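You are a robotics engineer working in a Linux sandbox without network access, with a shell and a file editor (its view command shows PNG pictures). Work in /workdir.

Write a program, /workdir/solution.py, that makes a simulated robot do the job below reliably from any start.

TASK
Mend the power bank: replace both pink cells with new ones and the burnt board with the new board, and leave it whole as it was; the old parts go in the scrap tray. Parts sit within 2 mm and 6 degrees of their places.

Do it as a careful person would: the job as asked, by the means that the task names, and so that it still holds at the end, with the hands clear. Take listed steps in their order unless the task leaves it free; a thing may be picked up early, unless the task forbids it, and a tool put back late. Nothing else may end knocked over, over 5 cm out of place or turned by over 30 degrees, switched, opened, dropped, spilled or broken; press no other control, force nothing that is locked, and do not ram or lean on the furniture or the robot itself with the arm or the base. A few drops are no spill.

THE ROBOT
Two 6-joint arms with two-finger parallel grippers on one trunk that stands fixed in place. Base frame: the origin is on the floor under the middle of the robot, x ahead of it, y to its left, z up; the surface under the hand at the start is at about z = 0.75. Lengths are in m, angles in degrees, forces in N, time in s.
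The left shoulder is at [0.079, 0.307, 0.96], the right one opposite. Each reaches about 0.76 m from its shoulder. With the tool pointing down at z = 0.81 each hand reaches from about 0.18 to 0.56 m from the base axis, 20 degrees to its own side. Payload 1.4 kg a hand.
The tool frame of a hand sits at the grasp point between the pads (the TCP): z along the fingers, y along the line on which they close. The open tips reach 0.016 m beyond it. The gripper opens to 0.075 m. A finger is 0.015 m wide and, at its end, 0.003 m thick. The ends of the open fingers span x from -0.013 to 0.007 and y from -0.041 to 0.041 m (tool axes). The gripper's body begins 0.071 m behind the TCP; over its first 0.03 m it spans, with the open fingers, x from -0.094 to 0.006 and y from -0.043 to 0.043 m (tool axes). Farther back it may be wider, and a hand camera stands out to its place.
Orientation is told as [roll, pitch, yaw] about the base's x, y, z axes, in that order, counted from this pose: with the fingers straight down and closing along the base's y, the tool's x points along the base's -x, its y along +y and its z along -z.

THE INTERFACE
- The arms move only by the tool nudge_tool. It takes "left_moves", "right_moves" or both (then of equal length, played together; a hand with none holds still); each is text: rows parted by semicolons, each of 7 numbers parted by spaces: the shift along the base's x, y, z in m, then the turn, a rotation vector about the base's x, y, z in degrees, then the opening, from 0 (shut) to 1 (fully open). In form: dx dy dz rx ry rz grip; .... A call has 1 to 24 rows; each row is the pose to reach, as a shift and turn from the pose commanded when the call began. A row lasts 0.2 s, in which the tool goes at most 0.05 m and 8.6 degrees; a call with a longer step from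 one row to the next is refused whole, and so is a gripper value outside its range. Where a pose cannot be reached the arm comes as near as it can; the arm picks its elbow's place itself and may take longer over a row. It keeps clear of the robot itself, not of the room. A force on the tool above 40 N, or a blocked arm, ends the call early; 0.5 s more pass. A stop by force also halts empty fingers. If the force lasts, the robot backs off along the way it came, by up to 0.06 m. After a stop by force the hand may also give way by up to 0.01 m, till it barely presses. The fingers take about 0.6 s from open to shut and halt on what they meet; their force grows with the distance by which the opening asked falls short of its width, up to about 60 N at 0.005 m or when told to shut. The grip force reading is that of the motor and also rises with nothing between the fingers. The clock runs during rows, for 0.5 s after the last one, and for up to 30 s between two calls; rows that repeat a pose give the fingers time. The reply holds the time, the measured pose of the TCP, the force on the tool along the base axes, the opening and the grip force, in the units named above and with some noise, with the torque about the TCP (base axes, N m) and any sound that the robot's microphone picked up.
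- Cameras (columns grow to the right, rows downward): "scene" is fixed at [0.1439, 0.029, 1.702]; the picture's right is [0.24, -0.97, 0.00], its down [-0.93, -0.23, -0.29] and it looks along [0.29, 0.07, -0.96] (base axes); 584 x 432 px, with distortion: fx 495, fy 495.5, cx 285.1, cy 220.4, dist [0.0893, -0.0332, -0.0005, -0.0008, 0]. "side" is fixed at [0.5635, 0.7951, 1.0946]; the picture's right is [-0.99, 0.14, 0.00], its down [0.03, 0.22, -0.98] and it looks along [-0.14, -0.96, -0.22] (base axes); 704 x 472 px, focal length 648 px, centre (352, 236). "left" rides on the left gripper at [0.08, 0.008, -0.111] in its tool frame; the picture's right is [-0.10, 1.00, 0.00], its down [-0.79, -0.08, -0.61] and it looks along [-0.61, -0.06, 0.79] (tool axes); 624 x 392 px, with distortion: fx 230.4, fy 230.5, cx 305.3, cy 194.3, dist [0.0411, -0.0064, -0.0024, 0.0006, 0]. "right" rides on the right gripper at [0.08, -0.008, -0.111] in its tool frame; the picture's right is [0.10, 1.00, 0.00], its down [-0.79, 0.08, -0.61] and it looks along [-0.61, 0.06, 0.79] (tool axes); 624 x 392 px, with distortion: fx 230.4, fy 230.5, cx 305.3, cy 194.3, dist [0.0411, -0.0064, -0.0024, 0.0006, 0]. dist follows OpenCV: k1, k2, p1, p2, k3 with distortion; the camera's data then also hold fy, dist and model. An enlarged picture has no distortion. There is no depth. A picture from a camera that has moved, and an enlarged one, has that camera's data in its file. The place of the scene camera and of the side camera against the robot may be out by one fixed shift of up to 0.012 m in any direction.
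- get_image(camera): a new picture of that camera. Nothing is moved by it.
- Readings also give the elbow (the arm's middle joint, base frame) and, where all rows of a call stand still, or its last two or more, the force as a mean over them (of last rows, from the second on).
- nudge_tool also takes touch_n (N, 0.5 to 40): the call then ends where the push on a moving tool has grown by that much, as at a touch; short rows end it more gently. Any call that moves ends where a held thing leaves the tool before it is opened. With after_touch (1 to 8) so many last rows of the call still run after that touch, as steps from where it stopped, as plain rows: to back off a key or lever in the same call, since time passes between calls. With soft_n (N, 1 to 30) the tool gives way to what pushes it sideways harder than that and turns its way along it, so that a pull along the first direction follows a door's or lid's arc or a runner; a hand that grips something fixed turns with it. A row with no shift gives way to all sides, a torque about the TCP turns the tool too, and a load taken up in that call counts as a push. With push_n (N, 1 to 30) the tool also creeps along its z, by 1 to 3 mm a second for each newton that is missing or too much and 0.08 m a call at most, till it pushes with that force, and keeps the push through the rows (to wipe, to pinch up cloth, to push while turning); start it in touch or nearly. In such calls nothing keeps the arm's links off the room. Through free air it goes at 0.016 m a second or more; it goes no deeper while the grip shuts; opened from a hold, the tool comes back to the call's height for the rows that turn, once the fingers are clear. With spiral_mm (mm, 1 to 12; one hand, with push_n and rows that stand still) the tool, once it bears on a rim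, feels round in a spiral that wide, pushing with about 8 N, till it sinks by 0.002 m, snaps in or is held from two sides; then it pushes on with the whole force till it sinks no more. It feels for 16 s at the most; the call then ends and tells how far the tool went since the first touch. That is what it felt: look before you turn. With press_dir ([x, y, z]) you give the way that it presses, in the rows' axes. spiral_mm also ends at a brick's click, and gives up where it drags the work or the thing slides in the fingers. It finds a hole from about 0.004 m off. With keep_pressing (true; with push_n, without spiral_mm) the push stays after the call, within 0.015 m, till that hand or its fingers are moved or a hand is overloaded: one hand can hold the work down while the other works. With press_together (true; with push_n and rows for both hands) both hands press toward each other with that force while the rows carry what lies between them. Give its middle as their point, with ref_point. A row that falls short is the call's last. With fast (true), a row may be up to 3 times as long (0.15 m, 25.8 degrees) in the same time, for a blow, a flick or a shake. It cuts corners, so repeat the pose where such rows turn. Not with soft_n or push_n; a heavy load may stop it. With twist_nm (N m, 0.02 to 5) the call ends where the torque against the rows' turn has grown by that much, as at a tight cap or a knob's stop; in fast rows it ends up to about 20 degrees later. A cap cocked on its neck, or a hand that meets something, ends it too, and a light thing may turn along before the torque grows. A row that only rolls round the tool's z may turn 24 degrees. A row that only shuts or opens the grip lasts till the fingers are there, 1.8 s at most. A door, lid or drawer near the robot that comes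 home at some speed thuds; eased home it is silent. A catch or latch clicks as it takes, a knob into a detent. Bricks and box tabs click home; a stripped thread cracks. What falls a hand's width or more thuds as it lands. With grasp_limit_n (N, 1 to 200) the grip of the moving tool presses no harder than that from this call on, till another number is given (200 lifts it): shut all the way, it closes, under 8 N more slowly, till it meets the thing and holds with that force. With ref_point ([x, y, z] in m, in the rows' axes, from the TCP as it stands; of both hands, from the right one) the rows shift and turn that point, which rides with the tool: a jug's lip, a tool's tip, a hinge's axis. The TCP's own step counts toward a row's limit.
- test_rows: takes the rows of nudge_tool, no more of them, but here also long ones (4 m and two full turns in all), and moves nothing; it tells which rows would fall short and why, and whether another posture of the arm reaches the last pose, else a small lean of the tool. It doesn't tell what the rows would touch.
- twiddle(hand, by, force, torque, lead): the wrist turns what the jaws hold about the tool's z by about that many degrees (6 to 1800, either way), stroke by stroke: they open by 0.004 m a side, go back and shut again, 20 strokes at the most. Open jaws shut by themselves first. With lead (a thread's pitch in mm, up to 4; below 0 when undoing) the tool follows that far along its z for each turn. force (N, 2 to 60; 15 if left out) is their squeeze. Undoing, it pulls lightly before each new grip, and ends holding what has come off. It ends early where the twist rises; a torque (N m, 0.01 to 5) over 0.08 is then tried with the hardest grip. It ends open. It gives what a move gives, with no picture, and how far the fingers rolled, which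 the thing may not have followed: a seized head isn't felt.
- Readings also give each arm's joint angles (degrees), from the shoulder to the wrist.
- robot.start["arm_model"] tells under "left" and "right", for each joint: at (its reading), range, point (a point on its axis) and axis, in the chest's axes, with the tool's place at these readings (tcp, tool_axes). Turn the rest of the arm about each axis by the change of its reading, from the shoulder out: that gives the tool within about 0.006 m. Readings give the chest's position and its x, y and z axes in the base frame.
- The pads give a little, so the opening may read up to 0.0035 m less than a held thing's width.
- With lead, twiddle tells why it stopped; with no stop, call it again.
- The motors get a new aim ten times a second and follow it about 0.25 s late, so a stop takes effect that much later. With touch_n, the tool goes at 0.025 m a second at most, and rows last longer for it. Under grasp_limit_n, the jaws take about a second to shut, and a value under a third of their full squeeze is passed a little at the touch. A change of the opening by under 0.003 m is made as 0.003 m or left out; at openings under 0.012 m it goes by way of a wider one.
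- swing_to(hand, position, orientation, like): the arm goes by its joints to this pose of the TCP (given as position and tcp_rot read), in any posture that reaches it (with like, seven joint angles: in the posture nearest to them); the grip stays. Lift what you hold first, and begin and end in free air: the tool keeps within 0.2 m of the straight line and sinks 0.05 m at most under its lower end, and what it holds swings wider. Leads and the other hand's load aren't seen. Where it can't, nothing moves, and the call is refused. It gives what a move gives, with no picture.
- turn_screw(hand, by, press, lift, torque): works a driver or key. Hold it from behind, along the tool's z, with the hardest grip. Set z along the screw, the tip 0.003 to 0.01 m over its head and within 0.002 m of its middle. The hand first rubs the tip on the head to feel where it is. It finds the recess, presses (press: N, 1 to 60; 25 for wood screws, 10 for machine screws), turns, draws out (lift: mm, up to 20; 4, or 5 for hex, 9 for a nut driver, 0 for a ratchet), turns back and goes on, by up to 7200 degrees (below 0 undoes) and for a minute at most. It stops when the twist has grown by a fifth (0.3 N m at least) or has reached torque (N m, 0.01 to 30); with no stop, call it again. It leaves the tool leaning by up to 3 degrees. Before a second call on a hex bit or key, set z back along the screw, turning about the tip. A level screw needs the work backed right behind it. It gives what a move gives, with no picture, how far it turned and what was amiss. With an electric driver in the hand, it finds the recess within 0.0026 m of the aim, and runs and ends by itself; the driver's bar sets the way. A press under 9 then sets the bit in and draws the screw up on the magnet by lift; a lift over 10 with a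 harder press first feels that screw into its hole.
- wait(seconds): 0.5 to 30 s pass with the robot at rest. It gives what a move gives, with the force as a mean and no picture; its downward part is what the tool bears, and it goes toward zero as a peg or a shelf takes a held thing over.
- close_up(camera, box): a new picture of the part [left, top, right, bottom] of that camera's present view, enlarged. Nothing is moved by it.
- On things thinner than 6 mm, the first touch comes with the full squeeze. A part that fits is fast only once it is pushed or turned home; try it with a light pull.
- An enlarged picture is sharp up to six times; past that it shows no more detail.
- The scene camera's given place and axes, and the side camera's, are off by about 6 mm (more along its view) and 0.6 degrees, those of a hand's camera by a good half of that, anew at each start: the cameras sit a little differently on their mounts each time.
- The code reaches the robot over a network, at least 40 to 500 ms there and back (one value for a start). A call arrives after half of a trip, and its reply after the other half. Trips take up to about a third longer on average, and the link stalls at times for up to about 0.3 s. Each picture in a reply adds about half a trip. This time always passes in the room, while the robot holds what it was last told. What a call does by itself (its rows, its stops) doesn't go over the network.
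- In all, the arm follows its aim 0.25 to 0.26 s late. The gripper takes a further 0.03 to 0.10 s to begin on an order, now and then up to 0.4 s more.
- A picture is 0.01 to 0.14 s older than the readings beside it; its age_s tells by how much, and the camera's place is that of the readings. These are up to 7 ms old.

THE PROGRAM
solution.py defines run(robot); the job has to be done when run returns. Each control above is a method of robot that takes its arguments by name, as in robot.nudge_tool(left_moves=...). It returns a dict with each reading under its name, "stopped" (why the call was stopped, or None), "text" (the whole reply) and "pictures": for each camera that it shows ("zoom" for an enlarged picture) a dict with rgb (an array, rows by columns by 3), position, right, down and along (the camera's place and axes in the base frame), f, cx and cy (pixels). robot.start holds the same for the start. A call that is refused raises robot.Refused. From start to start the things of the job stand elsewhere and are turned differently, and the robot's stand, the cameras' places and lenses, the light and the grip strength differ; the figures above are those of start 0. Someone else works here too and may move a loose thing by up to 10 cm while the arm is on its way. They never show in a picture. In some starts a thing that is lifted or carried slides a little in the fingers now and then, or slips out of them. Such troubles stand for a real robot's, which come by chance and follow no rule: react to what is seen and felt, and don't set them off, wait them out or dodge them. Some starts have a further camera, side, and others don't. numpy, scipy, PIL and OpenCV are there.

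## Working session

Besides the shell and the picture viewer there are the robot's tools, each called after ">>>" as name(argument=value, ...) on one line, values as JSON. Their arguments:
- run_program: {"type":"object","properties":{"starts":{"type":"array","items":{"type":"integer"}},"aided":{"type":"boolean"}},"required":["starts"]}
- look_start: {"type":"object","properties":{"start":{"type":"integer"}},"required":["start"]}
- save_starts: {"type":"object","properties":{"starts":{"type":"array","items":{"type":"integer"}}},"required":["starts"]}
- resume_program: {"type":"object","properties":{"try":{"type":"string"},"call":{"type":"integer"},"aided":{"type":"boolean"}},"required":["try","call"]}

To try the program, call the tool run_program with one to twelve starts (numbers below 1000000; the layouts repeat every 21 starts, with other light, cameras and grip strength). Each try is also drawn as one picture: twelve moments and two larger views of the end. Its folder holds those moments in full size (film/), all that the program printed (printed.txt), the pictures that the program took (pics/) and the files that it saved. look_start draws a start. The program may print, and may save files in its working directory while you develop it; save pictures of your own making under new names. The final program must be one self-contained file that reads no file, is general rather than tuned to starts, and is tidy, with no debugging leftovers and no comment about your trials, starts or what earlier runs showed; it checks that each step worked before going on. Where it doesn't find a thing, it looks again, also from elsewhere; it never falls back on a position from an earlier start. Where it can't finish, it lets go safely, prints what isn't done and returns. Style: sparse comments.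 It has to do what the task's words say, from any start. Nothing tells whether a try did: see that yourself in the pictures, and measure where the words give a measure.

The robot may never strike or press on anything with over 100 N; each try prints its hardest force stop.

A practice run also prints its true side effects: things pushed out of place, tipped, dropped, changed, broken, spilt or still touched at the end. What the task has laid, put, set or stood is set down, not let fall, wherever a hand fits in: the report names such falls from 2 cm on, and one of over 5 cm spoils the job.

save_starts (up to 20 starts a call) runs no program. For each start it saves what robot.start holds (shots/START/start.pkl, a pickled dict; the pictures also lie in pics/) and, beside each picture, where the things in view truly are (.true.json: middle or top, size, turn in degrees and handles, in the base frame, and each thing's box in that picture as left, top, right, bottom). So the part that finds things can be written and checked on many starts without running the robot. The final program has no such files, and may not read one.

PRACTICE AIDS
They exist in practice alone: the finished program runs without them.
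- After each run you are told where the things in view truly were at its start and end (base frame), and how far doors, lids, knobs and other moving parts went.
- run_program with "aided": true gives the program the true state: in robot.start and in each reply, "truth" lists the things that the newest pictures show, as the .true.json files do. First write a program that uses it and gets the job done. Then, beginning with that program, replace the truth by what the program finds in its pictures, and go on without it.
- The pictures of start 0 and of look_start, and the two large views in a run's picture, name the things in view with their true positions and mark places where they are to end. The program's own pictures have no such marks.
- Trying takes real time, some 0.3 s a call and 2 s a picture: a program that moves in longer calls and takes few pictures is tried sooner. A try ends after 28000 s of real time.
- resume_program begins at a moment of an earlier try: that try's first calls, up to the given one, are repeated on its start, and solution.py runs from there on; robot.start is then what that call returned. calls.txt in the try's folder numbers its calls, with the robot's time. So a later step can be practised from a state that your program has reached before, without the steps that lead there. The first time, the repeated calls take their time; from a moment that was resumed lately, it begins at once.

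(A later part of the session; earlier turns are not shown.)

```bash
cd /workdir && cat src/i_job.py
```

```text
# ---------------------------------------------------------------- the job

WHOLE = (0.17, 0.76), (-0.38, 0.45)
PATIENCE = 20
LOOKOUTS = np.array([(5, -20, 88, 84, 90, 100), (30, -15, 88, 84, 90, 0), (35, -15, 88, 84, 90, 100)], float)


def around(T, reach):
    return [(v - reach, v + reach) for v in T[:2, 3]]


class Job:
    def __init__(self, robot):
        self.sight = Sight(robot)
        self.room = Room(self.sight)
        self.planner = Planner(self.sight, self.room)
        self.case, self.link, self.arms = self.sight.case, self.sight.link, self.planner.arms
        self.tray = Thing("scrap tray", "tray", TRAY)
        self.lid, self.clip = Thing("lid", "lid", LID), Thing("cell clip", "clip", CLIP)
        self.old = {"left cell": Thing("pink cell", "cell", OLD_CELL), "right cell": Thing("pink cell", "cell", OLD_CELL),
                    "board": Thing("burnt board", "board", OLD_BOARD)}
        self.new = {"left cell": Thing("new cell", "cell", NEW_CELL), "right cell": Thing("new cell", "cell", NEW_CELL),
                    "board": Thing("new board", "board", NEW_BOARD)}
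        for seat, part in {"lid": self.lid, "clip": self.clip, **self.old}.items():
            part.rides(self.case, SEATS[seat], seat)
            self.sight.things.append(part)
        self.home = self.station = self.holder = None
        self.attempt = self.watched = self.pulled = None
        self.pushable, self.setbacks = [], 0
        self.finger_views = dict.fromkeys(HANDS, 0)

    # ---- getting about

    def go(self, arm, q):
        arm.glide(list(self.room.way(arm, q) - arm.error))
        if arm.adrift:
            arm.settle()

    def park(self, arm):
        if not arm.load and np.abs(arm.aim - PARK).max() > 3:
            self.go(arm, PARK + arm.error)

    def travel(self, arm, T):
        other = self.planner.other(arm)
        if other is not self.holder:
            self.park(other)
        self.go(arm, ik(arm.hand, T))

    def study_fingers(self, arm):
        if not arm.load and self.finger_views[arm.hand] < 3:
            self.finger_views[arm.hand] += self.sight.see_fingers(arm)

    # ---- finding things

    def survey(self):
        for arm in self.arms:
            arm.settle()
            self.study_fingers(arm)
            arm.glide([np.r_[arm.joints[0], PARK[1:5], arm.joints[5]]])
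        for arm in self.arms:
            arm.opening = 25
            arm.glide([PARK])
            self.study_fingers(arm)
        self.spot_things(self.room.chart("scene"))
        for arm in self.arms:
            self.room.chart(arm.hand)
            arm.glide([LOOKOUTS[0]])
            for thing in (self.case, self.tray):
                if not thing.lost and self.sight.lens(arm.hand).shows(self.sight.where(thing)[:3, 3], 20):
                    self.sight.look(arm.hand, thing)
            self.spot_things(self.room.chart(arm.hand))
            arm.glide([PARK])
        self.room.discount_things()
        self.room.refresh()
        self.known(self.case, self.tray)

    def spot_things(self, view):
        for thing in (self.case, self.tray, *self.new.values()):
            if thing.lost:
                self.sight.spot(view, thing, WHOLE)

    def viewpoints(self):
        """Cameras to look with, one after another: as they stand, with the arms out of the way, then from elsewhere."""
        yield from (arm.hand for arm in self.arms if arm.T[2, 3] < 1.0)
        for arm in self.arms:
            self.park(arm)
        yield "scene"
        for q, arm in itertools.product(LOOKOUTS, self.arms):
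            if not arm.load:
                arm.glide([q])
                yield arm.hand
                arm.glide([PARK])

    def find(self, thing):
        windows = [WHOLE]
        if thing in self.sight.things:
            windows.insert(0, around(self.sight.where(thing), 0.16))
        for window in windows:
            for camera in self.viewpoints():
                if self.sight.spot(self.sight.overview(camera), thing, window):
                    return
        raise Trouble("the %s cannot be found" % thing.name)

    def check(self, arm, thing, stray=0.2):
        if not self.sight.look(arm.hand, thing, stray):
            raise Missing(thing)

    # ---- single steps

    def approach(self, arm, goal, watch):
        """Come to 30 mm over goal(), which follows what the hand's camera learns of the thing watched."""
        self.attempt, self.watched = (arm, goal()), watch
        if arm.load:
            heights = [44, 30] if watch else [30]
        else:
            heights = [110, 60, 30] if self.sight.doubt(arm.hand, watch) > 7 * MM else [60, 30]
        self.travel(arm, arm.above(goal(), heights[0]))
        self.study_fingers(arm)
        for height in heights:
            if height != heights[0]:
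                arm.move(arm.above(goal(), height))
            if watch:
                self.check(arm, watch, 3 if height == heights[0] else 0.3)
        if norm(gap(goal(), self.attempt[1])[:3]) > 0.03:
            raise Trouble("the %s has been moved" % watch.name)

    def descend(self, arm, goal, watch, stops, looks=()):
        """Creep down until the hand bears on something; returns how many mm it is then over goal()."""
        for height in stops:
            arm.creep(arm.above(goal(), height))
            if arm.force[2] < -5.5:
                break
            if height in looks:
                self.sight.look(arm.hand, watch)
        return gap(arm.T, goal())[2] / MM

    def rise(self, arm, height):
        arm.move(arm.above(arm.T, height))

    def close_on(self, arm, thing, leg):
        """Grip a thing; returns its pose in the tool's frame."""
        watch = thing.base if thing.seat else thing

        def goal():
            return self.sight.where(thing) @ leg.roll @ leg.grasp

        opening, width = gape(thing, yaw_of(leg.roll)), GRIPS[thing.kind][4]
        arm.opening = opening
        self.approach(arm, goal, watch)
        self.descend(arm, goal, watch, (23, 17, 11, 7, 4, 2, 0), (17, 7))
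        for slack in (1.0, 1.0, 1.2, 1.5, 1.8):
            miss = gap(goal(), arm.T) / MM
            if (norm(miss[:2]) > 1.5 * slack or abs(miss[2]) > 1.2 * slack) and arm.force[2] > -5.5:
                arm.creep(goal())
        if gap(arm.T, goal())[2] > 3 * MM:
            raise Trouble("the fingers do not get down beside the %s" % thing.name)
        in_hand = inv(arm.T) @ self.sight.where(thing) @ leg.roll
        arm.grip(0)
        if not -3 < arm.width - width < 4:
            arm.grip(opening)
            raise Trouble("the fingers missed the %s" % thing.name)
        return nudged(inv(leg.grasp), gap(in_hand, inv(leg.grasp)) * (1, 0, 1, 0, 1, 0))

    def check_load(self, arm):
        thing = arm.load
        return self.sight.measure_held(self.sight.snap(arm.hand, apply(self.sight.where(thing), thing.shape.corners), 0.008), thing)

    def pick_up(self, thing, leg):
        in_hand = self.close_on(leg.arm, thing, leg)
        if thing is self.case:
            self.note_home()
        thing.taken(leg.arm, in_hand)
        self.rise(leg.arm, 30)
        self.check_load(leg.arm)

    def lean_on(self, arm, spot):
        """Rest the shut fingertips on a spot of the case."""
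        def goal():
            return self.sight.where(self.case) @ spot

        arm.opening = 0
        self.approach(arm, goal, self.case)
        if self.descend(arm, goal, self.case, (18, 9, 3, -2, -5)) > 8:
            raise Trouble("something is in the way of the fingertips")

    def hold_case(self, arm, hold, newtons):
        self.lean_on(arm, hold)
        self.holder = arm
        arm.press(newtons)
        if abs(gap(arm.T, self.sight.where(self.case) @ hold)[2]) > 0.015:
            raise Trouble("the hand missed the end of the case")

    def let_case_go(self):
        arm, self.holder = self.holder, None
        if arm:
            arm.relax()
            self.rise(arm, 18)
            self.park(arm)

    def empty_seats(self):
        return len(SEATS) - sum(part.seat is not None for part in self.sight.things)

    def pull_out(self, part, leg):
        arm, holder = leg.arm, self.planner.other(leg.arm)
        self.hold_case(holder, leg.hold, min(HOLD_N[part.kind] + 4 * part.stuck, 26))
        self.pulled = part, part.seat
        in_hand = self.close_on(arm, part, leg)
        start, aim = arm.T, fk(arm.hand, arm.aim)
        unsnapped = min(self.link.unsnapped, self.empty_seats())
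        for lift in range(8, 81, 8):
            arm.glide([ik(arm.hand, arm.above(aim, lift))])
            moved, popped = gap(arm.T, start), self.link.unsnapped > unsnapped
            if moved[2] > 0.009 or not popped and norm(moved[:2]) > 0.012:
                break
        if not popped or moved[2] < 0.009 or arm.width < GRIPS[part.kind][4] - 5:
            part.stuck += 1
            self.note_home()
            arm.glide([ik(arm.hand, aim)], 0.012)
            self.release(arm, gape(part))
            raise Trouble("the %s did not come loose" % part.name)
        part.taken(arm, in_hand)
        part.stuck = 0
        self.link.unsnapped = max(self.link.unsnapped, self.empty_seats())
        arm.move(arm.above(start, 36))
        self.let_case_go()
        self.check_load(arm)

    def release(self, arm, opening=None):
        """Open a little with no force on the thing held."""
        arm.relax()
        arm.grip(opening or arm.width + 10)

    def set_down(self, thing, target, base=None):
        arm = thing.arm
        offset = inv(self.sight.where(base)) @ target if base else target

        def goal():
            return (self.sight.where(base) @ offset if base else target) @ inv(thing.in_hand)

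        self.approach(arm, goal, base)
        if self.descend(arm, goal, base, (20, 12, 6, 2, -2, -4)) > (21 if thing.balked else 7):
            thing.balked += 1
            raise Trouble("something is in the way of the %s" % thing.name)
        for _ in range(3):
            height = arm.T[2, 3]
            arm.press(4)
            if arm.T[2, 3] > height - 1.5 * MM:
                break
        else:
            raise Trouble("nothing bears the %s there" % thing.name)
        T = self.sight.where(thing)
        self.release(arm)
        if base:
            thing.rides(base, inv(self.sight.where(base)) @ T)
        else:
            self.sight.note(thing, flat(*T[:2, 3], target[2, 3], yaw_of(T)), sigmas(2, 0.5, 0.3, 2))
        self.rise(arm, 50)
        if tilt_of(target) > 45:
            thing.lost = True
        elif not base:
            self.check(arm, thing)

    def push_home(self, arm, unsnapped):
        """Press harder and harder until fewer catches than so many are open."""
        for newtons in (6, 12, 18, 25):
            if self.link.unsnapped < unsnapped:
                break
            arm.press(newtons)
        return self.link.unsnapped < unsnapped

    def put_in(self, part, seat):
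        arm = part.arm
        for attempt, shift in enumerate((0, 0, -0.8, 0.8)):
            def goal():
                return self.sight.where(self.case) @ shifted(SEATS[seat], (shift * MM, 0, 0)) @ inv(part.in_hand)

            if attempt == 0:
                self.approach(arm, goal, self.case)
            else:
                arm.move(arm.above(goal(), 28))
                self.check(arm, self.case, 1)
            unsnapped = self.link.unsnapped
            height = self.descend(arm, goal, self.case, (24, 19, 14, 10, 7, 4, 1, -2), (19, 10))
            # A cell sticks between its contacts and would lift the case: if it is not home, it is left to a fingertip.
            if height < 8 and (self.push_home(arm, unsnapped) or part.kind == "cell"):
                break
            arm.relax()
        else:
            raise Trouble("the %s does not snap in" % part.name)
        grasp = inv(part.in_hand)
        self.release(arm)
        part.rides(self.case, SEATS[seat], seat)
        self.pushable += [part, part]
        self.sight.look(arm.hand, self.case, 1)
        for height in (6, 45):
            arm.move(arm.above(self.sight.where(part) @ grasp, height))
        self.check(arm, self.case, 1)

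    def push_again(self, part):
        arm, spot = self.planner.push(part)
        unsnapped = self.link.unsnapped
        self.lean_on(arm, spot)
        self.push_home(arm, unsnapped)
        arm.relax()
        self.rise(arm, 50)
        self.pushable.remove(part)

    # ---- what to do next

    def carry(self, thing, poses, costs=np.zeros(1), seat=None, base=None, aside=False):
        """Do the next part of bringing a thing to one of the poses; True once it is there."""
        leg = self.planner.leg(thing, poses, costs, seat is not None, aside)
        if thing.seat:
            self.pull_out(thing, leg)
        elif not thing.arm:
            self.pick_up(thing, leg)
        elif leg.last and seat:
            self.put_in(thing, seat)
            return True
        else:
            self.set_down(thing, leg.target, base if leg.last else None)
            return leg.last
        return False

    def to_seat(self, part, seat, aside=False):
        return self.carry(part, (self.sight.where(self.case) @ SEATS[seat])[None], seat=seat, aside=aside)

    def lay_aside(self, thing, lean=0):
        """Bring a thing to bare mat nearby; leaning far enough, it drops onto its next face as it is let go."""
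        here, tipped = self.sight.where(thing), turn(1, -lean)
        if lean:
            tipped[2, 3] = -apply(tipped, thing.shape.corners)[:, 2].min()
        poses, costs = self.planner.spots(thing, 1500, lambda poses: 20 * apart(poses, here), 0.03 if lean else 0.01)
        self.carry(thing, poses @ tipped, costs + 20 * apart(poses, here))

    def known(self, *things):
        for thing in things:
            if thing.lost:
                self.find(thing)
                if thing in self.old.values():
                    self.book_scrap(thing)

    def book_scrap(self, part):
        """An old part that lies within the tray's walls is where it belongs."""
        tray, T = self.sight.where(self.tray), self.sight.where(part)
        if outline_gap(T[:3, 3], tray, TRAY.low, TRAY.high) < -5 * MM:
            part.rides(self.tray, inv(tray) @ T)

    def inspect_tray(self):
        """See where the old parts have come to rest; cells roll."""
        for arm in self.arms:
            self.park(arm)
        view = self.sight.overview("scene")
        for part in self.old.values():
            if part.base is self.tray and self.sight.spot(view, part, around(self.sight.where(part), 0.05)):
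                self.book_scrap(part)

    def step(self):
        """Take the next step; False when none is left."""
        load = next((arm.load for arm in self.arms if arm.load), None)
        if load and self.setbacks >= 3:
            self.lay_aside(load)
            return True
        self.known(self.case, self.lid, self.clip)
        seats = [seat for seat in self.old if self.old[seat].base is not self.tray or not self.new[seat].seat]
        covers = [part for part in (self.lid, self.clip) if part.arm or self.sight.on_case(part, self.sight.where(part))]
        loose = [part for part in self.pushable if self.link.unsnapped > self.empty_seats() and (part is self.lid or not self.lid.seat)]
        if self.station is None and not load and not loose:
            self.choose_station(seats)
        if loose and not load:
            self.push_again(loose[-1])
        elif self.station is not None:
            if self.carry(self.case, self.station[None]):
                self.station = None
        elif seats and covers:
            self.to_seat(covers[0], covers[0].kind, aside=True)
        elif seats and self.old[seats[0]].base is not self.tray:
            parts = [self.old[seat] for seat in seats]
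            self.known(self.tray, parts[0])
            if parts[0].base is not self.tray:
                self.carry(parts[0], *self.planner.in_tray(parts, self.tray), base=self.tray)
        elif seats:
            self.known(self.new[seats[0]])
            if self.to_seat(self.new[seats[0]], seats[0]):
                self.inspect_tray()
        elif not (self.clip.seat and self.lid.seat):
            part = self.lid if self.clip.seat else self.clip
            if part.shape in FALLEN_GRIPS:
                self.lay_aside(part, 65)
            else:
                self.to_seat(part, part.kind)
        elif self.case.arm or self.case_astray():
            poses = np.array([shifted(self.home, (x, y, 0)) for x, y in itertools.product((0, -0.01, 0.01), repeat=2)])
            if self.carry(self.case, poses, self.room.berth(self.case, poses) + 50 * apart(poses, self.home)):
                self.home = None
        else:
            return False
        return True

    def choose_station(self, seats):
        """Decide whether the case has to be shifted for the work that is left."""
        pulls = {part.seat: part for part in (self.lid, self.clip, *self.old.values()) if part.seat and seats}
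        if pulls:
            self.station = self.planner.station(pulls, 13 if self.lid.seat else 25)
        elif self.setbacks and not self.lid.seat:
            self.station = self.planner.station({"lid": self.lid}, 25)

    def note_home(self):
        """Remember where the case lay before the hands first shifted it."""
        if self.home is None:
            self.home = self.sight.where(self.case)

    def case_astray(self):
        if self.home is None:
            return False
        moved = gap(self.sight.where(self.case), self.home)
        return norm(moved[:2]) > 0.02 or abs(moved[5]) > 12 * DEG

    def trace(self, part, seat):
        """A part that came loose but is not in the hand has fallen back into its seat, or lies elsewhere."""
        if part.arm or part.seat and self.link.unsnapped <= self.empty_seats():
            return
        part.rides(self.case, SEATS[seat], seat)
        self.find(part)
        off = gap(self.sight.where(part), self.sight.where(self.case) @ SEATS[seat])
        askew = min(abs(off[5]), math.pi - abs(off[5])) if part is self.clip else abs(off[5])
        if norm(off[:2]) < 5 * MM and askew < 10 * DEG and part.shape not in FALLEN_GRIPS:
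            part.rides(self.case, SEATS[seat], seat)

    def recover(self):
        """After a step that failed: take note of what has fallen, and lift the hands off the work."""
        if self.attempt:
            self.room.shunned.append(self.attempt)
        for arm in self.arms:
            thing = arm.load
            if thing and arm.width < thing.width - 5:
                T = self.sight.where(thing)
                self.sight.note(thing, flat(*T[:2, 3], thing.rest, yaw_of(T)), sigmas(40, 3, 3, 30))
                thing.lost = True
        for arm in self.arms:
            if arm is not self.holder and arm.T[2, 3] < TABLE + 0.07:
                with contextlib.suppress(Trouble):
                    if arm.force[2] < -4:
                        arm.relax()
                    self.rise(arm, 40)
        with contextlib.suppress(Trouble):
            self.let_case_go()
            if self.pulled:
                self.trace(*self.pulled)
            if self.setbacks in (2, 4) and self.watched and not (self.watched.lost or self.watched.arm):
                self.find(self.watched)

    def work(self):
        failures = 0
        for _ in range(120):
            self.attempt = self.watched = self.pulled = None
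            try:
                if not self.step():
                    return
                self.setbacks = 0
            except Trouble as trouble:
                print("Setback:", trouble)
                failures += 1
                self.setbacks += 1
                self.recover()
                if failures == PATIENCE or self.setbacks == 7:
                    raise
        raise Trouble("the work does not come to an end")

    def let_go(self, arm):
        """Lay down what a hand still holds: on free mat if that can be done, else right below."""
        for _ in range(3):
            try:
                if arm.load:
                    self.lay_aside(arm.load)
            except Trouble:
                self.recover()
        if arm.load:
            start = arm.T
            floor = shifted(start, UP * (TABLE - start[2, 3]))
            self.descend(arm, lambda: floor, None, np.arange((start[2, 3] - TABLE) / MM, 0, -6))
            self.release(arm)
            arm.load.freed()
            self.rise(arm, 50)

    def undone(self):
        wants = [(part.base is self.tray, "the %s is not in the scrap tray" % part.name) for part in self.old.values()]
        wants += [(part.seat, "the %s is not in its place" % part.name) for part in (*self.new.values(), self.clip, self.lid)]
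        wants += [(self.link.unsnapped <= self.empty_seats(), "a part was not heard to snap home"),
                  (not self.case_astray(), "the power bank is not back where it lay")]
        return [words for done, words in wants if not done]

    def mend(self):
        try:
            self.survey()
            self.work()
        except Exception as trouble:
            print("Giving up:", trouble)
        for deed, arm in itertools.product((self.let_go, self.park), self.arms):
            with contextlib.suppress(Trouble):
                deed(arm)
        undone = self.undone()
        print("Not done: %s." % "; ".join(undone) if undone else "The power bank is mended.")


def run(robot):
    Job(robot).mend()
```

>>> run_program(starts=[106], aided=true)

```text
start 106: the program ran to its end; ended at 1040 s after 560 calls; force stops 0; side effects: none; picture: runs/051_start106/film.png
truly, at the start (base frame, m): power bank case middle [0.493, 0.057, 0.763], turned -110.0 degrees; new board middle [0.467, 0.175, 0.766], turned -90.0 degrees; new green cell middle [0.404, -0.022, 0.759], turned -117.0 degrees; new green cell middle [0.518, 0.341, 0.759], turned -25.0 degrees; white power bank lid middle [0.498, 0.07, 0.768], turned -110.0 degrees; scrap tray top [0.517, -0.083, 0.754], turned 92.0 degrees; white spares tray middle [0.455, 0.215, 0.756], turned -90.0 degrees; red scrap tray middle [0.517, -0.083, 0.765], turned 92.0 degrees; warmer switch middle [0.637, 0.164, 0.783], slid to -0.0 (shut 0.0, open 0.016)
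truly, at the end (base frame, m): power bank case middle [0.395, -0.114, 0.763], turned -89.0 degrees; new board middle [0.467, 0.175, 0.766], turned -90.0 degrees; new green cell middle [0.404, -0.016, 0.759], turned -119.0 degrees; new green cell middle [0.518, 0.341, 0.759], turned -25.0 degrees; white power bank lid middle [0.395, -0.1, 0.769], turned -88.0 degrees; scrap tray top [0.517, -0.087, 0.754], turned 93.0 degrees; white spares tray middle [0.455, 0.215, 0.756], turned -90.0 degrees; blue bottle cap middle [0.688, -0.271, 1.061], turned -50.0 degrees
truly, parts that move: warmer switch slides from 0 (shut) to 16 (open) mm: -0 at the start, -0 to -0 on the way, -0 at the end
Setback: the lid slipped (sabotage)
Setback: the power bank is not to be seen
Setback: the power bank cannot be found
Setback: the power bank cannot be found
Setback: the power bank cannot be found
Setback: the power bank cannot be found
Setback: the power bank cannot be found
Setback: the power bank cannot be found
Giving up: the power bank cannot be found
Not done: the pink cell is not in the scrap tray; the pink cell is not in the scrap tray; the burnt board is not in the scrap tray; the new cell is not in its place; the new cell is not in its place; the new board is not in its place; the lid is not in its place; the power bank is not back where it lay.
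troubles 8 calls 560 pics 301 real 820 cpu 300
```

```bash
cd /workdir && cat src/f_sight.py src/h_plan.py
```

```text
# ---------------------------------------------------------------- keeping track of things

def column_gap(level, rise):
    """Distance to an upright body, from the signed distances to its outline and to its top."""
    return np.hypot(np.maximum(level, 0), np.maximum(rise, 0)) + np.minimum(np.maximum(level, rise), 0)


def outline_gap(P, T, low, high):
    """Level signed distance to a box that lies about flat at T."""
    d = np.abs((P[..., :2] - T[:2, 3]) @ turn(2, yaw_of(T))[:2, :2] - (low + high)[:2] / 2) - (high - low)[:2] / 2
    return column_gap(d[..., 0], d[..., 1])


def footprint(shape, margin=0.0):
    """Points over a shape's plan, with a margin on the sides where the fingers go."""
    low, high = shape.low - (0, margin, 0), shape.high + (0, margin, 0)
    xs, ys = (np.linspace(low[i], high[i], 2 + int((high[i] - low[i]) / 0.017)) for i in (0, 1))
    return np.array([(x, y, 0) for x in xs for y in ys])


def innovation(found, T, prior, noise):
    """What the picture alone says of the step from T to the fitted pose, and how far that can be trusted."""
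    covariance = np.linalg.inv(found.info + spread(500, 500, 500, 500))
    miss = covariance @ (found.info + prior) @ gap(found.T, T)
    return miss, covariance * max(1, found.count / 15) + np.diag(noise ** 2)


def lies_otherwise(view, shape, found, hidden):
    """Whether a picture that matches the clip only fairly shows it lying on another of its faces."""
    return found.merit < 0.8 and any(fit(view, other, T, spread(10, 6, 5, 10), hidden, 9 * MM, 10).merit > found.merit + 0.1
                                     for other in CLIPS if other is not shape for T in (found.T, found.T @ turn(2, 180)))


class Thing:
    """Something on the bench: loose, in a hand, or riding on a base (seated in the case, or in the tray)."""

    def __init__(self, name, kind, shape):
        self.name, self.kind, self.shape = name, kind, shape
        self.rest = TABLE + {"cell": 9 * MM, "board": 6 * MM}.get(kind, 0)
        self.lost, self.width = True, 0.0
        self.stuck = self.balked = 0
        self.base = self.offset = self.seat = self.arm = self.before_camera = self.as_taken = None

    @property
    def in_hand(self):
        return self.arm.mount @ self.before_camera

    def freed(self):
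        if self.arm:
            self.arm.load = None
        self.base = self.seat = self.arm = None
        self.lost = False

    def taken(self, arm, in_hand):
        self.freed()
        self.arm, arm.load, self.width = arm, self, arm.width
        self.before_camera = self.as_taken = inv(arm.mount) @ in_hand

    def rides(self, base, offset, seat=None):
        self.freed()
        self.base, self.offset, self.seat = base, offset, seat


class Sight:
    def __init__(self, robot):
        self.link, self.estimate = Link(robot), Estimate()
        self.arms = {hand: Arm(self.link, self.estimate, hand) for hand in HANDS}
        self.case = Thing("power bank", "case", CASE)
        self.things = []
        self.lenses = {}
        for camera in ("scene",) + HANDS:
            picture = (robot.start.get("pictures") or {}).get(camera)
            if picture is None:
                picture = self.link.call("get_image", camera=camera)["pictures"][camera]
            lens = View(picture)
            if camera in HANDS:
                lens.T = inv(self.arms[camera].reading) @ lens.T
            self.lenses[camera] = lens
        self.estimate.set("scene", self.lenses["scene"].T, sigmas(7, 10, 0.7, 0.7))

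    def where(self, thing):
        if thing.arm:
            return thing.arm.T @ thing.in_hand
        if thing.base:
            return self.where(thing.base) @ thing.offset
        return self.estimate.value[thing]

    def note(self, thing, T, sigma):
        """The thing now lies loose at about T."""
        thing.freed()
        self.estimate.set(thing, T, sigma)
        if thing not in self.things:
            self.things.append(thing)

    def shape_of(self, thing):
        if thing is not self.case:
            return thing.shape
        seated = [t for t in self.things if t.seat]
        shown = [t for t in seated if t.seat == "lid"] or seated
        return CASE.joined([(t.shape, SEATS[t.seat]) for t in shown])

    def on_case(self, thing, T):
        """Whether a loose part at T has fallen onto the case."""
        if thing is self.case or thing.kind == "tray" or self.case not in self.things:
            return False
        return outline_gap(apply(T, footprint(thing.shape)), self.where(self.case), CASE.low, CASE.high).min() < -6 * MM

    def place(self, view):
        """Correct the pose that a picture gives for its camera, by the latest knowledge."""
        lens, arm = self.lenses[view.camera].T, self.arms.get(view.camera)
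        if arm:
            view.T = fk(arm.hand, ik(arm.hand, view.given @ inv(lens)) + arm.error) @ arm.mount @ lens
        else:
            view.T = self.estimate.value["scene"] @ inv(lens) @ view.given
        return view

    def lens(self, camera):
        """The view of a camera as it stands; it holds no new picture."""
        view, arm = copy.copy(self.lenses[camera]), self.arms.get(camera)
        view.T = arm.T @ arm.mount @ view.T if arm else self.estimate.value["scene"]
        return view

    def snap(self, camera, points=None, margin=0.01):
        """A new picture from a camera at rest, enlarged to the given points."""
        def take():
            if points is None:
                return View(self.link.call("get_image", camera=camera)["pictures"][camera], camera)
            return View(self.link.call("close_up", camera=camera, box=self.frame(camera, points, margin))["pictures"]["zoom"], camera)

        view = take()
        arm, lens = self.arms.get(camera), self.lenses[camera]
        if arm and norm(apply(arm.reading, lens.eye) - view.eye) > 0.9 * MM:
            arm.rest()
            view = take()
            lens.T = inv(arm.reading) @ view.T
        return self.place(view)

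    def frame(self, camera, points, margin):
        lens = self.lens(camera)
        u = lens.project(points)
        scale = lens.f[0] / norm(np.mean(points, 0) - lens.eye)
        low, high = np.maximum(u.min(0) - margin * scale, 0), np.minimum(u.max(0) + margin * scale, lens.size)
        half = lens.size * np.clip(((high - low) / lens.size).max(), max(1 / 6, 0.18 * MM * scale), 1) / 2
        middle = np.clip((low + high) / 2, half, lens.size - half)
        return [int(v) for v in np.r_[middle - half, middle + half]]

    def blockers(self, thing, T):
        solids = []
        for arm in self.arms.values():
            solids += finger_shape(round(arm.width)).at(arm.T, 1.0 * MM)
        for other in self.things:
            if other is not thing and not (other.base or other).lost and not (other.seat and thing is self.case):
                there = self.where(other)
                if norm(there[:3, 3] - T[:3, 3]) < 0.16:
                    solids += other.shape.at(there, MM * (0.8 if other.arm else 0 if other.seat or other is self.case else 4))
        return solids

    def errors(self, camera, thing):
        """How the filter's unknowns move a thing against the camera."""
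        p = self.where(thing)[:3, 3]
        if camera == "scene":
            return {thing: np.eye(6), "scene": -lever(p - self.estimate.value["scene"][:3, 3])}
        arm = self.arms[camera]
        T = arm.T
        A = lever(p - T[:3, 3])
        joints = -A @ jacobian(camera, arm.q) * DEG
        return {thing: np.eye(6), (camera, "zero"): joints, (camera, "play"): joints,
                (camera, "mount"): -A @ np.kron(np.eye(2), T[:3, :3])}

    def doubt(self, camera, thing):
        return math.sqrt(self.estimate.doubt(self.errors(camera, thing))[:3, :3].trace())

    def measure(self, view, thing, stray=0.2):
        """Fit a loose thing, which may have strayed by so many mm, and tell the filter; True if it was seen."""
        T = self.where(thing)
        self.estimate.fade(thing, np.ones(6), sigmas(stray, 0, 0, stray * 0.7))
        shape, hidden = self.shape_of(thing), self.blockers(thing, T)
        best = None
        for extra, depth in ((1.0, 0.0), (6.0, 12 * MM)):
            doubt = 2 * self.estimate.doubt(self.errors(view.camera, thing)) + np.diag(sigmas(extra, 1, 0.4, extra) ** 2)
            prior = np.linalg.inv(doubt)
            found = fit(view, shape, T, prior, hidden, reach=min(0.035, 1.7 * math.sqrt(doubt[:3, :3].trace()) + MM),
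                        swing=min(15.0, 2 * math.sqrt(doubt[5, 5]) / DEG + 1), depth=depth)
            least = best[0].merit + 0.08 if best else 0.5 + 0.15 * ramp(apart(found.T, T), 0.01, 0.02)
            if found.count >= 25 and found.merit >= least:
                best = found, prior
                if found.merit >= (0.62 if math.sqrt(doubt[2, 2]) < 4 * MM else 0.8):
                    break
        if best is None or shape in CLIPS and lies_otherwise(view, shape, best[0], hidden):
            return False
        self.learn(view, thing, *best)
        return True

    def learn(self, view, thing, found, prior):
        T = self.where(thing)
        parts = self.errors(view.camera, thing)
        ray = T[:3, 3] - view.eye
        far = norm(ray)
        miss, noise = innovation(found, T, prior, sigmas(0.1 + 0.6 * far, 0.15 + 1.5 * far, 0.4, 0.1))
        noise[:3, :3] += np.outer(ray, ray) * (0.012 * far) ** 2
        step = gap(found.T, T)
        shift, swing = norm(step[:3]) / MM, norm(step[3:]) / DEG + 0.3
        arm = {(view.camera, "zero"): Arm.ZERO / 2} if view.camera in HANDS else {}
        # A surprise is put down to the thing having slid, else to the arm, else to the thing having tipped.
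        for doubts in ({}, {thing: sigmas(shift, 0, 0, swing)}, {thing: sigmas(2, 3, 2, 1), **arm},
                       {thing: sigmas(shift, shift / 2, swing, swing), **arm}):
            extra = sum(parts[key] * sigma ** 2 @ parts[key].T for key, sigma in doubts.items())
            if miss @ np.linalg.solve(self.estimate.doubt(parts) + extra + noise, miss) < (22 if doubts else 14):
                break
        for key, sigma in doubts.items():
            self.estimate.fade(key, np.ones(6), sigma)
        self.estimate.update(parts, miss, noise)
        self.place(view)

    def look(self, camera, thing, stray=0.2):
        """Measure a thing, and what the camera's hand holds, in a new picture."""
        T = self.where(thing)
        points = apply(T, self.shape_of(thing).corners)
        load = self.arms[camera].load if camera in HANDS else None
        if load and norm(self.where(load)[:3, 3] - T[:3, 3]) < 0.08:
            points = np.vstack([points, apply(self.where(load), load.shape.corners)])
        else:
            load = None
        view = self.snap(camera, points, 0.006 + 2 * self.doubt(camera, thing) + 2 * stray * MM)
        if load:
            self.measure_held(view, load)
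        return self.measure(view, thing, stray)

    def measure_held(self, view, thing):
        """Fit a thing between the fingers, where it may have slid; True if it was seen there."""
        tool = thing.arm.T
        T = tool @ thing.arm.mount @ thing.as_taken
        axes = np.kron(np.eye(2), tool[:3, :3])
        firm, slid = (axes @ np.diag(np.r_[np.array([slide, 0.8, slide]) * MM, np.array([1.5, pitch, 1.5]) * DEG] ** 2) @ axes.T
                      for slide, pitch in ((1.2, 0.8), (5.0, 8.0)))
        hidden = self.blockers(thing, T)
        for doubt, reach in ((3 * firm, 3.5 * MM), (slid, 12 * MM)):
            prior = np.linalg.inv(doubt)
            found = fit(view, self.shape_of(thing), T, prior, hidden, reach=reach, swing=2)
            if found.merit >= 0.55 and found.count >= 20:
                break
        else:
            return False
        miss, noise = innovation(found, T, prior, sigmas(0.15, 0.15, 0.4, 0.2))
        doubt = firm if miss @ np.linalg.solve(firm + noise, miss) < 14 else slid
        thing.before_camera = inv(tool @ thing.arm.mount) @ nudged(T, doubt @ np.linalg.solve(doubt + noise, miss))
        if doubt is slid:
            thing.as_taken = thing.before_camera
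        return True

    def see_fingers(self, arm):
        """Find how the hand's camera sits, from the outline of the fingers."""
        key = arm.hand, "mount"
        shape = finger_shape(round(arm.width, 1))
        view = self.snap(arm.hand, apply(arm.T, [(0.004, y, z) for y in (-0.05, 0.05) for z in (0.016, -0.03)]))
        view.T = inv(arm.T) @ view.T
        doubt = self.estimate.doubt({key: np.eye(6)})
        prior = np.linalg.inv(doubt + np.diag(sigmas(0.3, 0.3, 0.1, 0.1) ** 2))
        outline = Shape(shape.parts, shape.solids[-1:])
        found = fit(view, outline, np.eye(4), prior, reach=2.5 * math.sqrt(doubt[1, 1]) + 2 * MM, swing=0)
        if found.share < 0.6:
            return False
        self.estimate.update({key: -np.eye(6)}, *innovation(found, np.eye(4), prior, sigmas(0.2, 0.2, 0.3, 0.3)))
        return True

    def overview(self, camera):
        """A whole picture, with the tone that the mat has in it."""
        view = self.snap(camera)
        P = grid((0.22, 0.7), (-0.32, 0.36), TABLE, 6 * MM).reshape(-1, 3)
        keep = view.shows(P)
        for arm in self.arms.values():
            for solid in finger_shape(round(arm.width)).at(arm.T, 3 * MM):
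                keep &= ~solid.hides(view.eye, P)
        view.mat = usual_tone(tones(view.sample(view.project(P[keep] if keep.sum() > 50 else P)[None], 1.0))[0])
        return view

    def spot(self, view, thing, window):
        """Search a window of an overview for a thing and make sure of it close up; True if it was found."""
        shapes = CLIPS if thing.kind == "clip" else [self.shape_of(thing)]
        doubles = [self.where(t) for t in self.things
                   if t is not thing and not t.lost and (t.shape is thing.shape or t.kind == "clip" and not t.seat)]
        heading = self.where(thing)[:3, 0] if thing in self.things else np.zeros(3)
        height, tilt = {"cell": (3, 2), "board": (6, 2), "clip": (2, 2), "lid": (1.5, 1)}.get(thing.kind, (0.3, 0.2))

        def fresh(T):
            return all(norm((T - double)[:2, 3]) > 0.014 for double in doubles)

        def trial(zoom, shape, T):
            found = fit(zoom, shape, T, prior, self.blockers(thing, T), 9 * MM, 10, 0.01 * perched)
            paint = painted(zoom, shape, found.T)
            return found.merit + 0.4 * paint + 0.02 * (T[:3, 0] @ heading) + 0.08 * (shape is CLIP), found, paint, shape, T

        level = self.where(thing)[2, 3] if thing.base else thing.rest
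        starts = list(filter(fresh, candidates(view, shapes[0], level, window)))
        for _ in range(4):
            if not starts:
                break
            lead = starts[0]
            group = [T for T in starts if apart(T, lead) < 0.025][:2] + [lead @ F for F in reversals(shapes[0])]
            starts = [T for T in starts if apart(T, lead) >= 0.025]
            perched = self.on_case(thing, lead)
< truncated lines 304-325 >
...ening to come in with, and the width between the pads.
GRIPS = {"case": (47, -1, 3, 73, 57), "lid": (4, 0, 6, 75, 57), "clip": (0, 0, 7, 64, 50),
         "cell": (0, -5, -3.2, 31, 17), "board": (-0.5, 2.5, 3.3, 56, 43)}
FALLEN_GRIPS = {CLIP_ON_SIDE: (4.7, 0, 2), CLIP_ON_BACK: (0, 0, 0.8)}
# Where to push a part home with a fingertip: x and z in mm.
PUSHES = {"lid": (0, 17.6), "clip": (0, 13.9), "cell": (-18, 9), "board": (6.5, 6)}
HOLD_N = {"lid": 18, "clip": 18, "cell": 18, "board": 23}
TILTS = np.array([-45, -40, -35, -30, -25, -18, -10, 0, 10, 20])
# A loose cell may be taken rolled, and askew (degrees) or off centre (mm).
ROLLS = np.array([0, -10, 10, -20, 20])
SLANTS = [(skew, 0) for skew in (0, -15, 15, -30, 30, -45, 45)] + [(0, -4.5), (0, 4.5)]
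HOPELESS = 45


def fingertips(x, z, orientation):
    return pose((x * MM, 0, z * MM)) @ orientation @ DOWN @ pose((0, 0, -TIP * MM))


def grasps(thing):
    """Tool poses in a thing's frame, with the camera on either side, and their costs."""
    x, shift, low = FALLEN_GRIPS.get(thing.shape, GRIPS[thing.kind][:3])
    side, tilt = np.repeat([1, -1], len(TILTS)), np.tile(TILTS, 2)
    x, z = x + side * shift, low + np.maximum(-4 * np.sin(tilt * DEG), 6 * np.sin(tilt * DEG))
    cost, turns = ((tilt + 18) / 14) ** 2, turn(2, 90 - 90 * side) @ turn(1, tilt)
    if thing.kind == "case":
        # It is gripped by its dark end, with the fingers' slanting edges off the lid; by the lid only as a last resort.
        x = x + 24 * np.tan(np.maximum(0, np.where(side > 0, -tilt, 42 + tilt)) * DEG)
        cost = np.r_[cost + ((x - 50) / 7) ** 2 + 2 * HOPELESS * (x > 62), cost + 56, cost + 60]
        x, z, turns = np.r_[x, 0 * x, 0 * x - 40], np.tile(z, 3), np.tile(turns, (3, 1, 1))
    elif thing.kind == "lid":
        # Nearer to the hand that holds the case, a harder pull does not tip it.
        x = x + 14 * min(thing.stuck, 2)
    return np.array([fingertips(*way) for way in zip(x, z, turns)]), cost


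def gape(thing, skew=0.0):
    """The opening to come in with; a cell that lies askew between the fingers needs more."""
    return GRIPS[thing.kind][3] + 0.65 * abs(skew)


def ajar(thing):
    """The opening to let go with."""
    return min(gape(thing), GRIPS[thing.kind][4] + 10)


def holds():
    """Ways to lean the shut fingers on the dark end of the case, with their costs."""
    ways = [(bearing, lean, roll) for bearing in range(-90, 91, 30) for lean in (5, 15, 25, 35, 45, 55)
            for roll in (90, -90, 180, 0) if roll or lean <= 35]
    return (np.array([fingertips(46, 27, turn(2, b) @ turn(1, lean) @ turn(2, roll)) for b, lean, roll in ways]),
            np.array([(b / 70) ** 2 + ((lean - 30) / 22) ** 2 + (abs(roll) != 90) for b, lean, roll in ways]))


def overlap(part, poses, other, T):
    """Cost of laying a part at each of these poses with another at T."""
    gaps = outline_gap(apply(poses, footprint(part.shape, 8 * MM)), T, other.shape.low, other.shape.high)
    return np.minimum(squeeze(gaps, 8 * MM) * 3.5, HOPELESS)


def reach(poses, options):
    """A quick cost of reaching a thing at each pose, with the best of these arms, their grasps and the grasps' costs."""
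    return np.min([(posture_cost(arm.joints_for(poses[:, None] @ G[best])) + cost[best]).min(1)
                   for arm, G, cost, *_ in options for best in [np.argsort(cost)[:8]]], axis=0)


class Leg:
    """One carry: which arm, its grasp and the roll of a cell under it, where to, and how the other arm holds the case."""

    def __init__(self, cost, arm, grasp, roll, target, last, hold):
        self.cost, self.arm, self.grasp, self.roll = cost, arm, grasp, roll
        self.target, self.last, self.hold = target, last, hold


class Planner:
    def __init__(self, sight, room):
        self.sight, self.room, self.case = sight, room, sight.case
        self.arms = list(sight.arms.values())
        self.holds, self.hold_costs = holds()

    def other(self, arm):
        return self.arms[arm is self.arms[0]]

    def table(self, arm, thing, poses, G, opening=None, skip=()):
        """Cost of each grasp of a thing at each of its poses."""
        return self.room.cost(arm, poses[:, None] @ G, opening or gape(thing), [thing, *skip])

    def picks(self, arm, thing, G):
        """Cost of picking a loose thing up with each grasp, and how the fingers best shift and turn it as they close."""
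        T = self.sight.where(thing)
        rolls, slants = (ROLLS, SLANTS) if thing.kind == "cell" else (ROLLS[:1], SLANTS[:1])
        moves = np.array([flat(0, side * MM, 0, skew) @ turn(0, rolls) for skew, side in slants])
        skip = [self.case] if self.sight.on_case(thing, T) else []
        cost = np.vstack([self.table(arm, thing, T @ some, G, gape(thing, skew), skip)
                          + (skew / 12) ** 2 + (side / 4) ** 2 + (rolls[:, None] / 10) ** 2
                          for (skew, side), some in zip(slants, moves)])
        return cost.min(0), moves.reshape(-1, 4, 4)[cost.argmin(0)]

    def pulls(self, arm, thing, seat, C, G):
        """Cost of pulling a part out of the case at C with each grasp, and the best hold for it."""
        holder, T = self.other(arm), C @ SEATS[seat]
        cost = self.table(arm, thing, T[None], G, skip=[self.case])[0]
        cost[(G[:, 0, 0] > 0) | (G[:, 0, 2] < -0.01)] += 2 * HOPELESS
        choice = np.zeros(len(G), int)
        fair = np.flatnonzero(cost < HOPELESS)
        rising = (T, thing.shape.low, thing.shape.high, TABLE + 0.06)
        holding = self.hold_costs + self.room.leaning(holder, C @ self.holds, HOLD_N[thing.kind], [rising]) if len(fair) else []
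        some = np.argsort(holding)[:35]
        for i in fair:
            worker = balls(arm.hand, ik(arm.hand, np.array([shifted(T @ G[i], UP * h) for h in (0, 0.03, 0.06)])), gape(thing))
            total = holding[some] + clash(worker, balls(holder.hand, ik(holder.hand, C @ self.holds[some]), 0)).max(0)
            cost[i] += total.min()
            choice[i] = some[total.argmin()]
        return cost, self.holds[choice]

    def hindrance(self, thing, poses, spare):
        """Cost of a thing at each of these poses being in the way of the easiest grasp of a spare part."""
        G, liking = grasps(spare)
        costs, rolls = (np.array(v) for v in zip(*(self.picks(arm, spare, G) for arm in self.arms)))
        i, k = np.unravel_index((costs + liking).argmin(), costs.shape)
        hand = self.arms[i].hand
        P, radius, wanted = balls(hand, ik(hand, self.sight.where(spare) @ rolls[i, k] @ G[k]), gape(spare))
        P, low, high = apply(np.linalg.inv(poses), P), thing.shape.low, thing.shape.high
        gaps = column_gap(outline_gap(P, np.eye(4), low, high), P[..., 2] - high[2]) - radius
        return np.minimum(squeeze(gaps, wanted), 8)

    def spots(self, thing, count, rank, wanted=0.03, pitch=0.02, yaws=24):
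        """Good poses for a thing on the bare mat, with their costs; rank is a quick further cost to sift them by."""
        P = grid((0.22, 0.64), (-0.26, 0.36), TABLE + (thing.kind == "cell") * 9 * MM, pitch).reshape(-1, 3)
        P = P[self.room.at(self.room.bare, P) > min(-thing.shape.low[:2])]
        poses = flat(P[:, :1], P[:, 1:2], P[:, 2:], np.arange(0, 360, 360 / yaws)).reshape(-1, 4, 4)
        outlying = np.min([apart(poses, pose(root(hand))) for hand in HANDS], axis=0) - 0.43
        cost = self.room.berth(thing, poses, wanted) + 40 * np.maximum(0, outlying) * (thing is not self.case)
        poses, cost = poses[cost < HOPELESS / 2], cost[cost < HOPELESS / 2]
        if not len(poses):
            raise Trouble("there is no room for the %s" % thing.name)
        for other, _ in self.room.lying([thing]):
            if other.kind in ("cell", "board") and not other.base:
                cost += self.hindrance(thing, poses, other)
        keep = np.argsort(cost + rank(poses) + np.random.default_rng(0).uniform(0, 4, len(cost)))[:count]
        return poses[keep], cost[keep]

    def push(self, part):
        """The arm, and its pose on the case, for pushing a part home with the fingertips."""
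        ways = list(itertools.product(range(0, 360, 30), (0, -15, -30)))
        spots = SEATS[part.seat] @ np.array([fingertips(*PUSHES[part.kind], turn(2, b) @ turn(1, tilt)) for b, tilt in ways])
        costs = np.array([self.room.leaning(arm, self.sight.where(self.case) @ spots, 22) for arm in self.arms])
        costs += [(wrap(b) / 120) ** 2 + ((tilt + 12) / 15) ** 2 for b, tilt in ways]
        i, k = np.unravel_index(costs.argmin(), costs.shape)
        return self.arms[i], spots[k]

    def tray_poses(self, part, tray):
        """Poses for a part on the floor of the tray, their costs, and the costs of reaching them."""
        T = self.sight.where(tray)
        P = grid((-0.032, 0.033), (-0.044, 0.045), 0.004 + (part.kind == "cell") * 9 * MM, 0.008).reshape(-1, 3)
        poses = T @ flat(P[:, :1], P[:, 1:2], P[:, 2:], np.arange(0, 360, 15)).reshape(-1, 4, 4)
        room = -outline_gap(apply(poses, footprint(part.shape)), T, tray.shape.low, tray.shape.high).max(-1) - 9 * MM
        poses, cost = poses[room > 0], squeeze(room[room > 0, None], 5 * MM)
        for other in self.sight.things:
            if other.base is tray:
                cost += overlap(part, poses, other, self.sight.where(other))
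        chance = np.random.default_rng(0).uniform(0, 8, len(cost))
        some = np.argsort(cost + chance)[:600]
        G, liking = (a[::2] for a in grasps(part))
        access = np.min([(self.table(arm, part, poses[some], G, ajar(part)) + liking).min(1) for arm in self.arms], axis=0)
        best = np.argsort((cost + chance)[some] + access)[:180]
        return poses[some[best]], cost[some[best]], access[best]

    def in_tray(self, parts, tray):
        """Poses in the tray for the first of these parts, with costs that leave room for the rest."""
        options = [self.tray_poses(part, tray) for part in parts]
        total = np.zeros([len(poses) for poses, _, _ in options], np.float32)
        for i, (poses, cost, access) in enumerate(options):
            total += np.expand_dims(cost + access * (i > 0), [k for k in range(len(parts)) if k != i])
            for j in range(i):
                table = np.array([overlap(parts[i], poses, parts[j], T) for T in options[j][0]])
                total += np.expand_dims(table, [k for k in range(len(parts)) if k not in (i, j)])
        cost = total.reshape(len(total), -1).min(1)
        return options[0][0], cost - cost.min()

    def leg(self, thing, poses, costs, seat=False, aside=False):
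        """The first carry on the cheapest way to one of the poses, directly or by way of the mat."""
        self.room.refresh()
        G, liking = grasps(thing)
        if thing.kind == "cell" and not seat:
            poses, costs = (poses[:, None] @ turn(0, ROLLS[:3])).reshape(-1, 4, 4), (costs[:, None] + (0, 1, 1)).ravel()

        def finish(arm, G):
            cost = self.table(arm, thing, poses, G, ajar(thing), [self.case] if seat else []) + costs[:, None]
            return cost + seat * (3 * (G[:, 0, 0] > 0) + 40 * np.maximum(0, -G[:, 0, 2]))

        firsts = []
        if thing.arm:
            firsts.append((thing.arm, inv(thing.in_hand)[None], np.zeros(1), [None], [None]))
        for arm in self.arms if not thing.arm else []:
            if thing.seat:
                cost, hold = self.pulls(arm, thing, thing.seat, self.sight.where(self.case), G)
                firsts.append((arm, G, cost + liking, [np.eye(4)] * len(G), hold))
            else:
                cost, roll = self.picks(arm, thing, G)
                firsts.append((arm, G, cost + liking, roll, [None] * len(G)))

        def cheapest(targets, onward, last):
            legs = []
            for arm, first, cost, roll, hold in firsts:
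                fair = np.flatnonzero(cost <= min(cost.min() + 15, 2 * HOPELESS))
                if len(fair) and len(targets):
                    total = onward(arm, first[fair]) + cost[fair]
                    m, k = np.unravel_index(total.argmin(), total.shape)
                    legs.append(Leg(total[m, k], arm, first[fair[k]], roll[fair[k]], targets[m], last, hold[fair[k]]))
            return legs

        legs = [] if aside else cheapest(poses, finish, True)
        if min([leg.cost for leg in legs], default=math.inf) > 12:
            seconds = [(arm, G, finish(arm, G).min(0) + liking) for arm in self.arms]
            spots, berth = self.spots(thing, 500, lambda P: reach(P, firsts) + reach(P, seconds) + 8 * apart(P, poses[0]))
            berth += 8 * apart(spots, poses[0]) + (0 if aside else 9)
            berth += np.min([(self.table(arm, thing, spots, G) + cost).min(1) for arm, G, cost in seconds], axis=0)
            legs += cheapest(spots, lambda arm, G: self.table(arm, thing, spots, G, ajar(thing)) + berth[:, None], False)
        leg = min(legs, key=lambda leg: leg.cost, default=None)
        if leg is None or leg.cost > 2 * HOPELESS:
            raise Trouble("no hand can take the %s where it has to go" % thing.name)
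        return leg

    def station_cost(self, C, parts):
        """Cost of the hardest of these parts, given by seat, with the case at C."""
        return max(min((self.pulls(arm, part, seat, C, G)[0] + liking).min() for arm in self.arms)
                   for seat, part in parts.items() for G, liking in [grasps(part)])

    def station(self, parts, bearable):
        """A better place for the case, if the parts are hard to get at where it lies."""
        self.room.refresh()
        here = self.sight.where(self.case)
        present = self.station_cost(here, parts) + HOPELESS * (tilt_of(here) > 2.5)
        if present < bearable:
            return None
        G, liking = grasps(self.case)
        carriers = [(arm, G, self.table(arm, self.case, here[None], G)[0] + liking) for arm in self.arms]

        def moving(poses):
            return reach(poses, carriers) / 2 + 10 * apart(poses, here) + 2 * (1 - poses[:, :3, 0] @ here[:3, 0])

        poses, cost = self.spots(self.case, 4000, moving, 0.015, 0.015, 36)
        cost += moving(poses)
        least = cost + np.min([
            np.mean([posture_cost(arm.joints_for(poses @ SEATS[seat] @ grasps(part)[0][5]))
                     for seat, part in parts.items()], axis=0)
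            + (posture_cost(self.other(arm).joints_for(poses[:, None] @ self.holds[::5])) + self.hold_costs[::5]).min(1)
            for arm in self.arms], axis=0)
        best, tried = (present - 5, None), []
        for i in np.argsort(least):
            if len(tried) == 25 or least[i] > best[0]:
                break
            if all(norm(gap(poses[i], T) * (1, 1, 0, 0, 0, 0.08)) > 0.025 for T in tried):
                tried.append(poses[i])
                total = cost[i] + self.station_cost(poses[i], parts)
                if total < best[0]:
                    best = total, poses[i]
        return best[1]
```

```bash
cd /workdir && sed -n 296,319p src/f_sight.py; cat lg; echo; ./lg 051_start106 1 70
```

```text
        starts = list(filter(fresh, candidates(view, shapes[0], level, window)))
        for _ in range(4):
            if not starts:
                break
            lead = starts[0]
            group = [T for T in starts if apart(T, lead) < 0.025][:2] + [lead @ F for F in reversals(shapes[0])]
            starts = [T for T in starts if apart(T, lead) >= 0.025]
            perched = self.on_case(thing, lead)
            if perched and not thing.base:
                group = [shifted(T, 0.01 * unit(view.eye - T[:3, 3])) for T in group]
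            doubt = sigmas(40, height + 5 * perched, tilt + 5 * perched, 15)
            prior = np.diag((doubt + sigmas(-30, 4, 1 if view.camera == "scene" else 3, -5)) ** -2)
            zoom = self.snap(view.camera, apply(np.array(group), shapes[0].corners).reshape(-1, 3), 0.015)
            zoom.mat = view.mat
            _, found, paint, shape, T = max((trial(zoom, *guess) for guess in itertools.product(shapes, group)), key=lambda t: t[0])
            if (found.merit >= 0.5 and found.count >= 25 and paint > max(0.3, 1.05 - found.merit) and fresh(found.T)
                    and view.shows(apply(found.T, shape.corners), -4).all()):
                if thing.kind == "clip":
                    thing.shape = shape
                self.note(thing, T, doubt)
                self.learn(zoom, thing, found, prior)
                self.place(view)
                return True
        return False
#!/bin/sh
# lg run [from] [n] : log without fits
grep -v "^    f[0-9]\|^    wait" runs/$1/log.txt | tail -n +${2:-1} | head -${3:-40} | cut -c1-190

PULL_OUT c26 lid [left cost 8.5 A tilt -35 roll 0/0 mat [ 400. -140.] -90]
HOLD_CASE c26 right [55.  0.] -90 
  way right cost 0.0 top 368
  down [ 0.2 2.1 1.1 0.6 -0.2 -0.2] q [26. 49. 89. 12. 66. 55.] F [ 0.5 0.9 -1.8]
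  press 18  -> [-2.3 -1.2 -5.4 -0.4 0.4 0.1] over 113
  way left cost 0.0 top 363
  down [ 0.1 1.6 2.2 0.3 -0.1 -0.1] q [ 20. 56. 67. 52. 53. -90.] F [ 0. -0.1 -0.4]
    fine [ 0.7 -0.2 0.6] F -0.1
  grip 0 -> 57.0
  >> c67 nudge_tool  heard: pop
  ** DROP at 21
  !! c70 the lid slipped (sabotage)
RECOVER c70
  way right cost 0.0 top 369
TRACE c76 lid lid
FIND c76 lid
  way left cost 0.0 top 367
PICK_UP c85 power bank [right cost 0.8 B tilt -25 roll 0/0 last [ 385. -125.] -90]
  way right cost 0.0 top 361
    surprise power bank [6.7 6.7 0. 0. 0. 1. ]
  down [-0.3 -0.2 0.1 -0.1 -0. 0. ] q [ 34. 52. 78. 27. 75. -31.] F [ 0.3 0.4 -1. ]
  grip 0 -> 57.6
SET_DOWN c106 power bank [ 385. -125.] -90 
  way right cost 0.0 top 97
  down [ 4.8 -1.2 -0.1 -0.3 -1.6 -0. ] q [ 14. 29. 119. 22. 64. -72.] F [ 0.7 -0.2 -2.5]
  press 4 [ 0. 0. -9.8 0. 0. 0. ] -> [-1.4 1. -1.4 0.5 0.4 -0.2] over 12
  grip 67 -> 67.5
  !! c119 the power bank is not to be seen
RECOVER c119
FIND c120 power bank
  way right cost 0.0 top 368
  !! c196 the power bank cannot be found
RECOVER c196
FIND c196 power bank
  !! c269 the power bank cannot be found
RECOVER c269
FIND c269 power bank
  !! c342 the power bank cannot be found
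RECOVER c342
FIND c342 power bank
  !! c415 the power bank cannot be found
RECOVER c415
FIND c415 power bank
  !! c488 the power bank cannot be found
RECOVER c488
FIND c488 power bank
  !! c560 the power bank cannot be found
RECOVER c560
AT lid  [492. 73. 759.] -110 err [ 96.6 173.4] -22
AT cell clip clip [ 385. -118. 760.] -90
AT pink cell left cell [ 401. -119. 763.] -90
AT pink cell right cell [ 369. -119. 763.] -90
AT burnt board board [385. -68. 759.] -90
AT scrap tray  [509. -81. 750.] 92
AT new cell  [396. -20. 760.] -117 err [-7.9 -3.8] 2
AT new cell  [509. 341. 759.] -24 err [-9. 0.2] 1
AT new board  [459. 176. 760.] -90 err [-8.1 1.3] 0
BOTTLE [ 668. -272. 750.]
```

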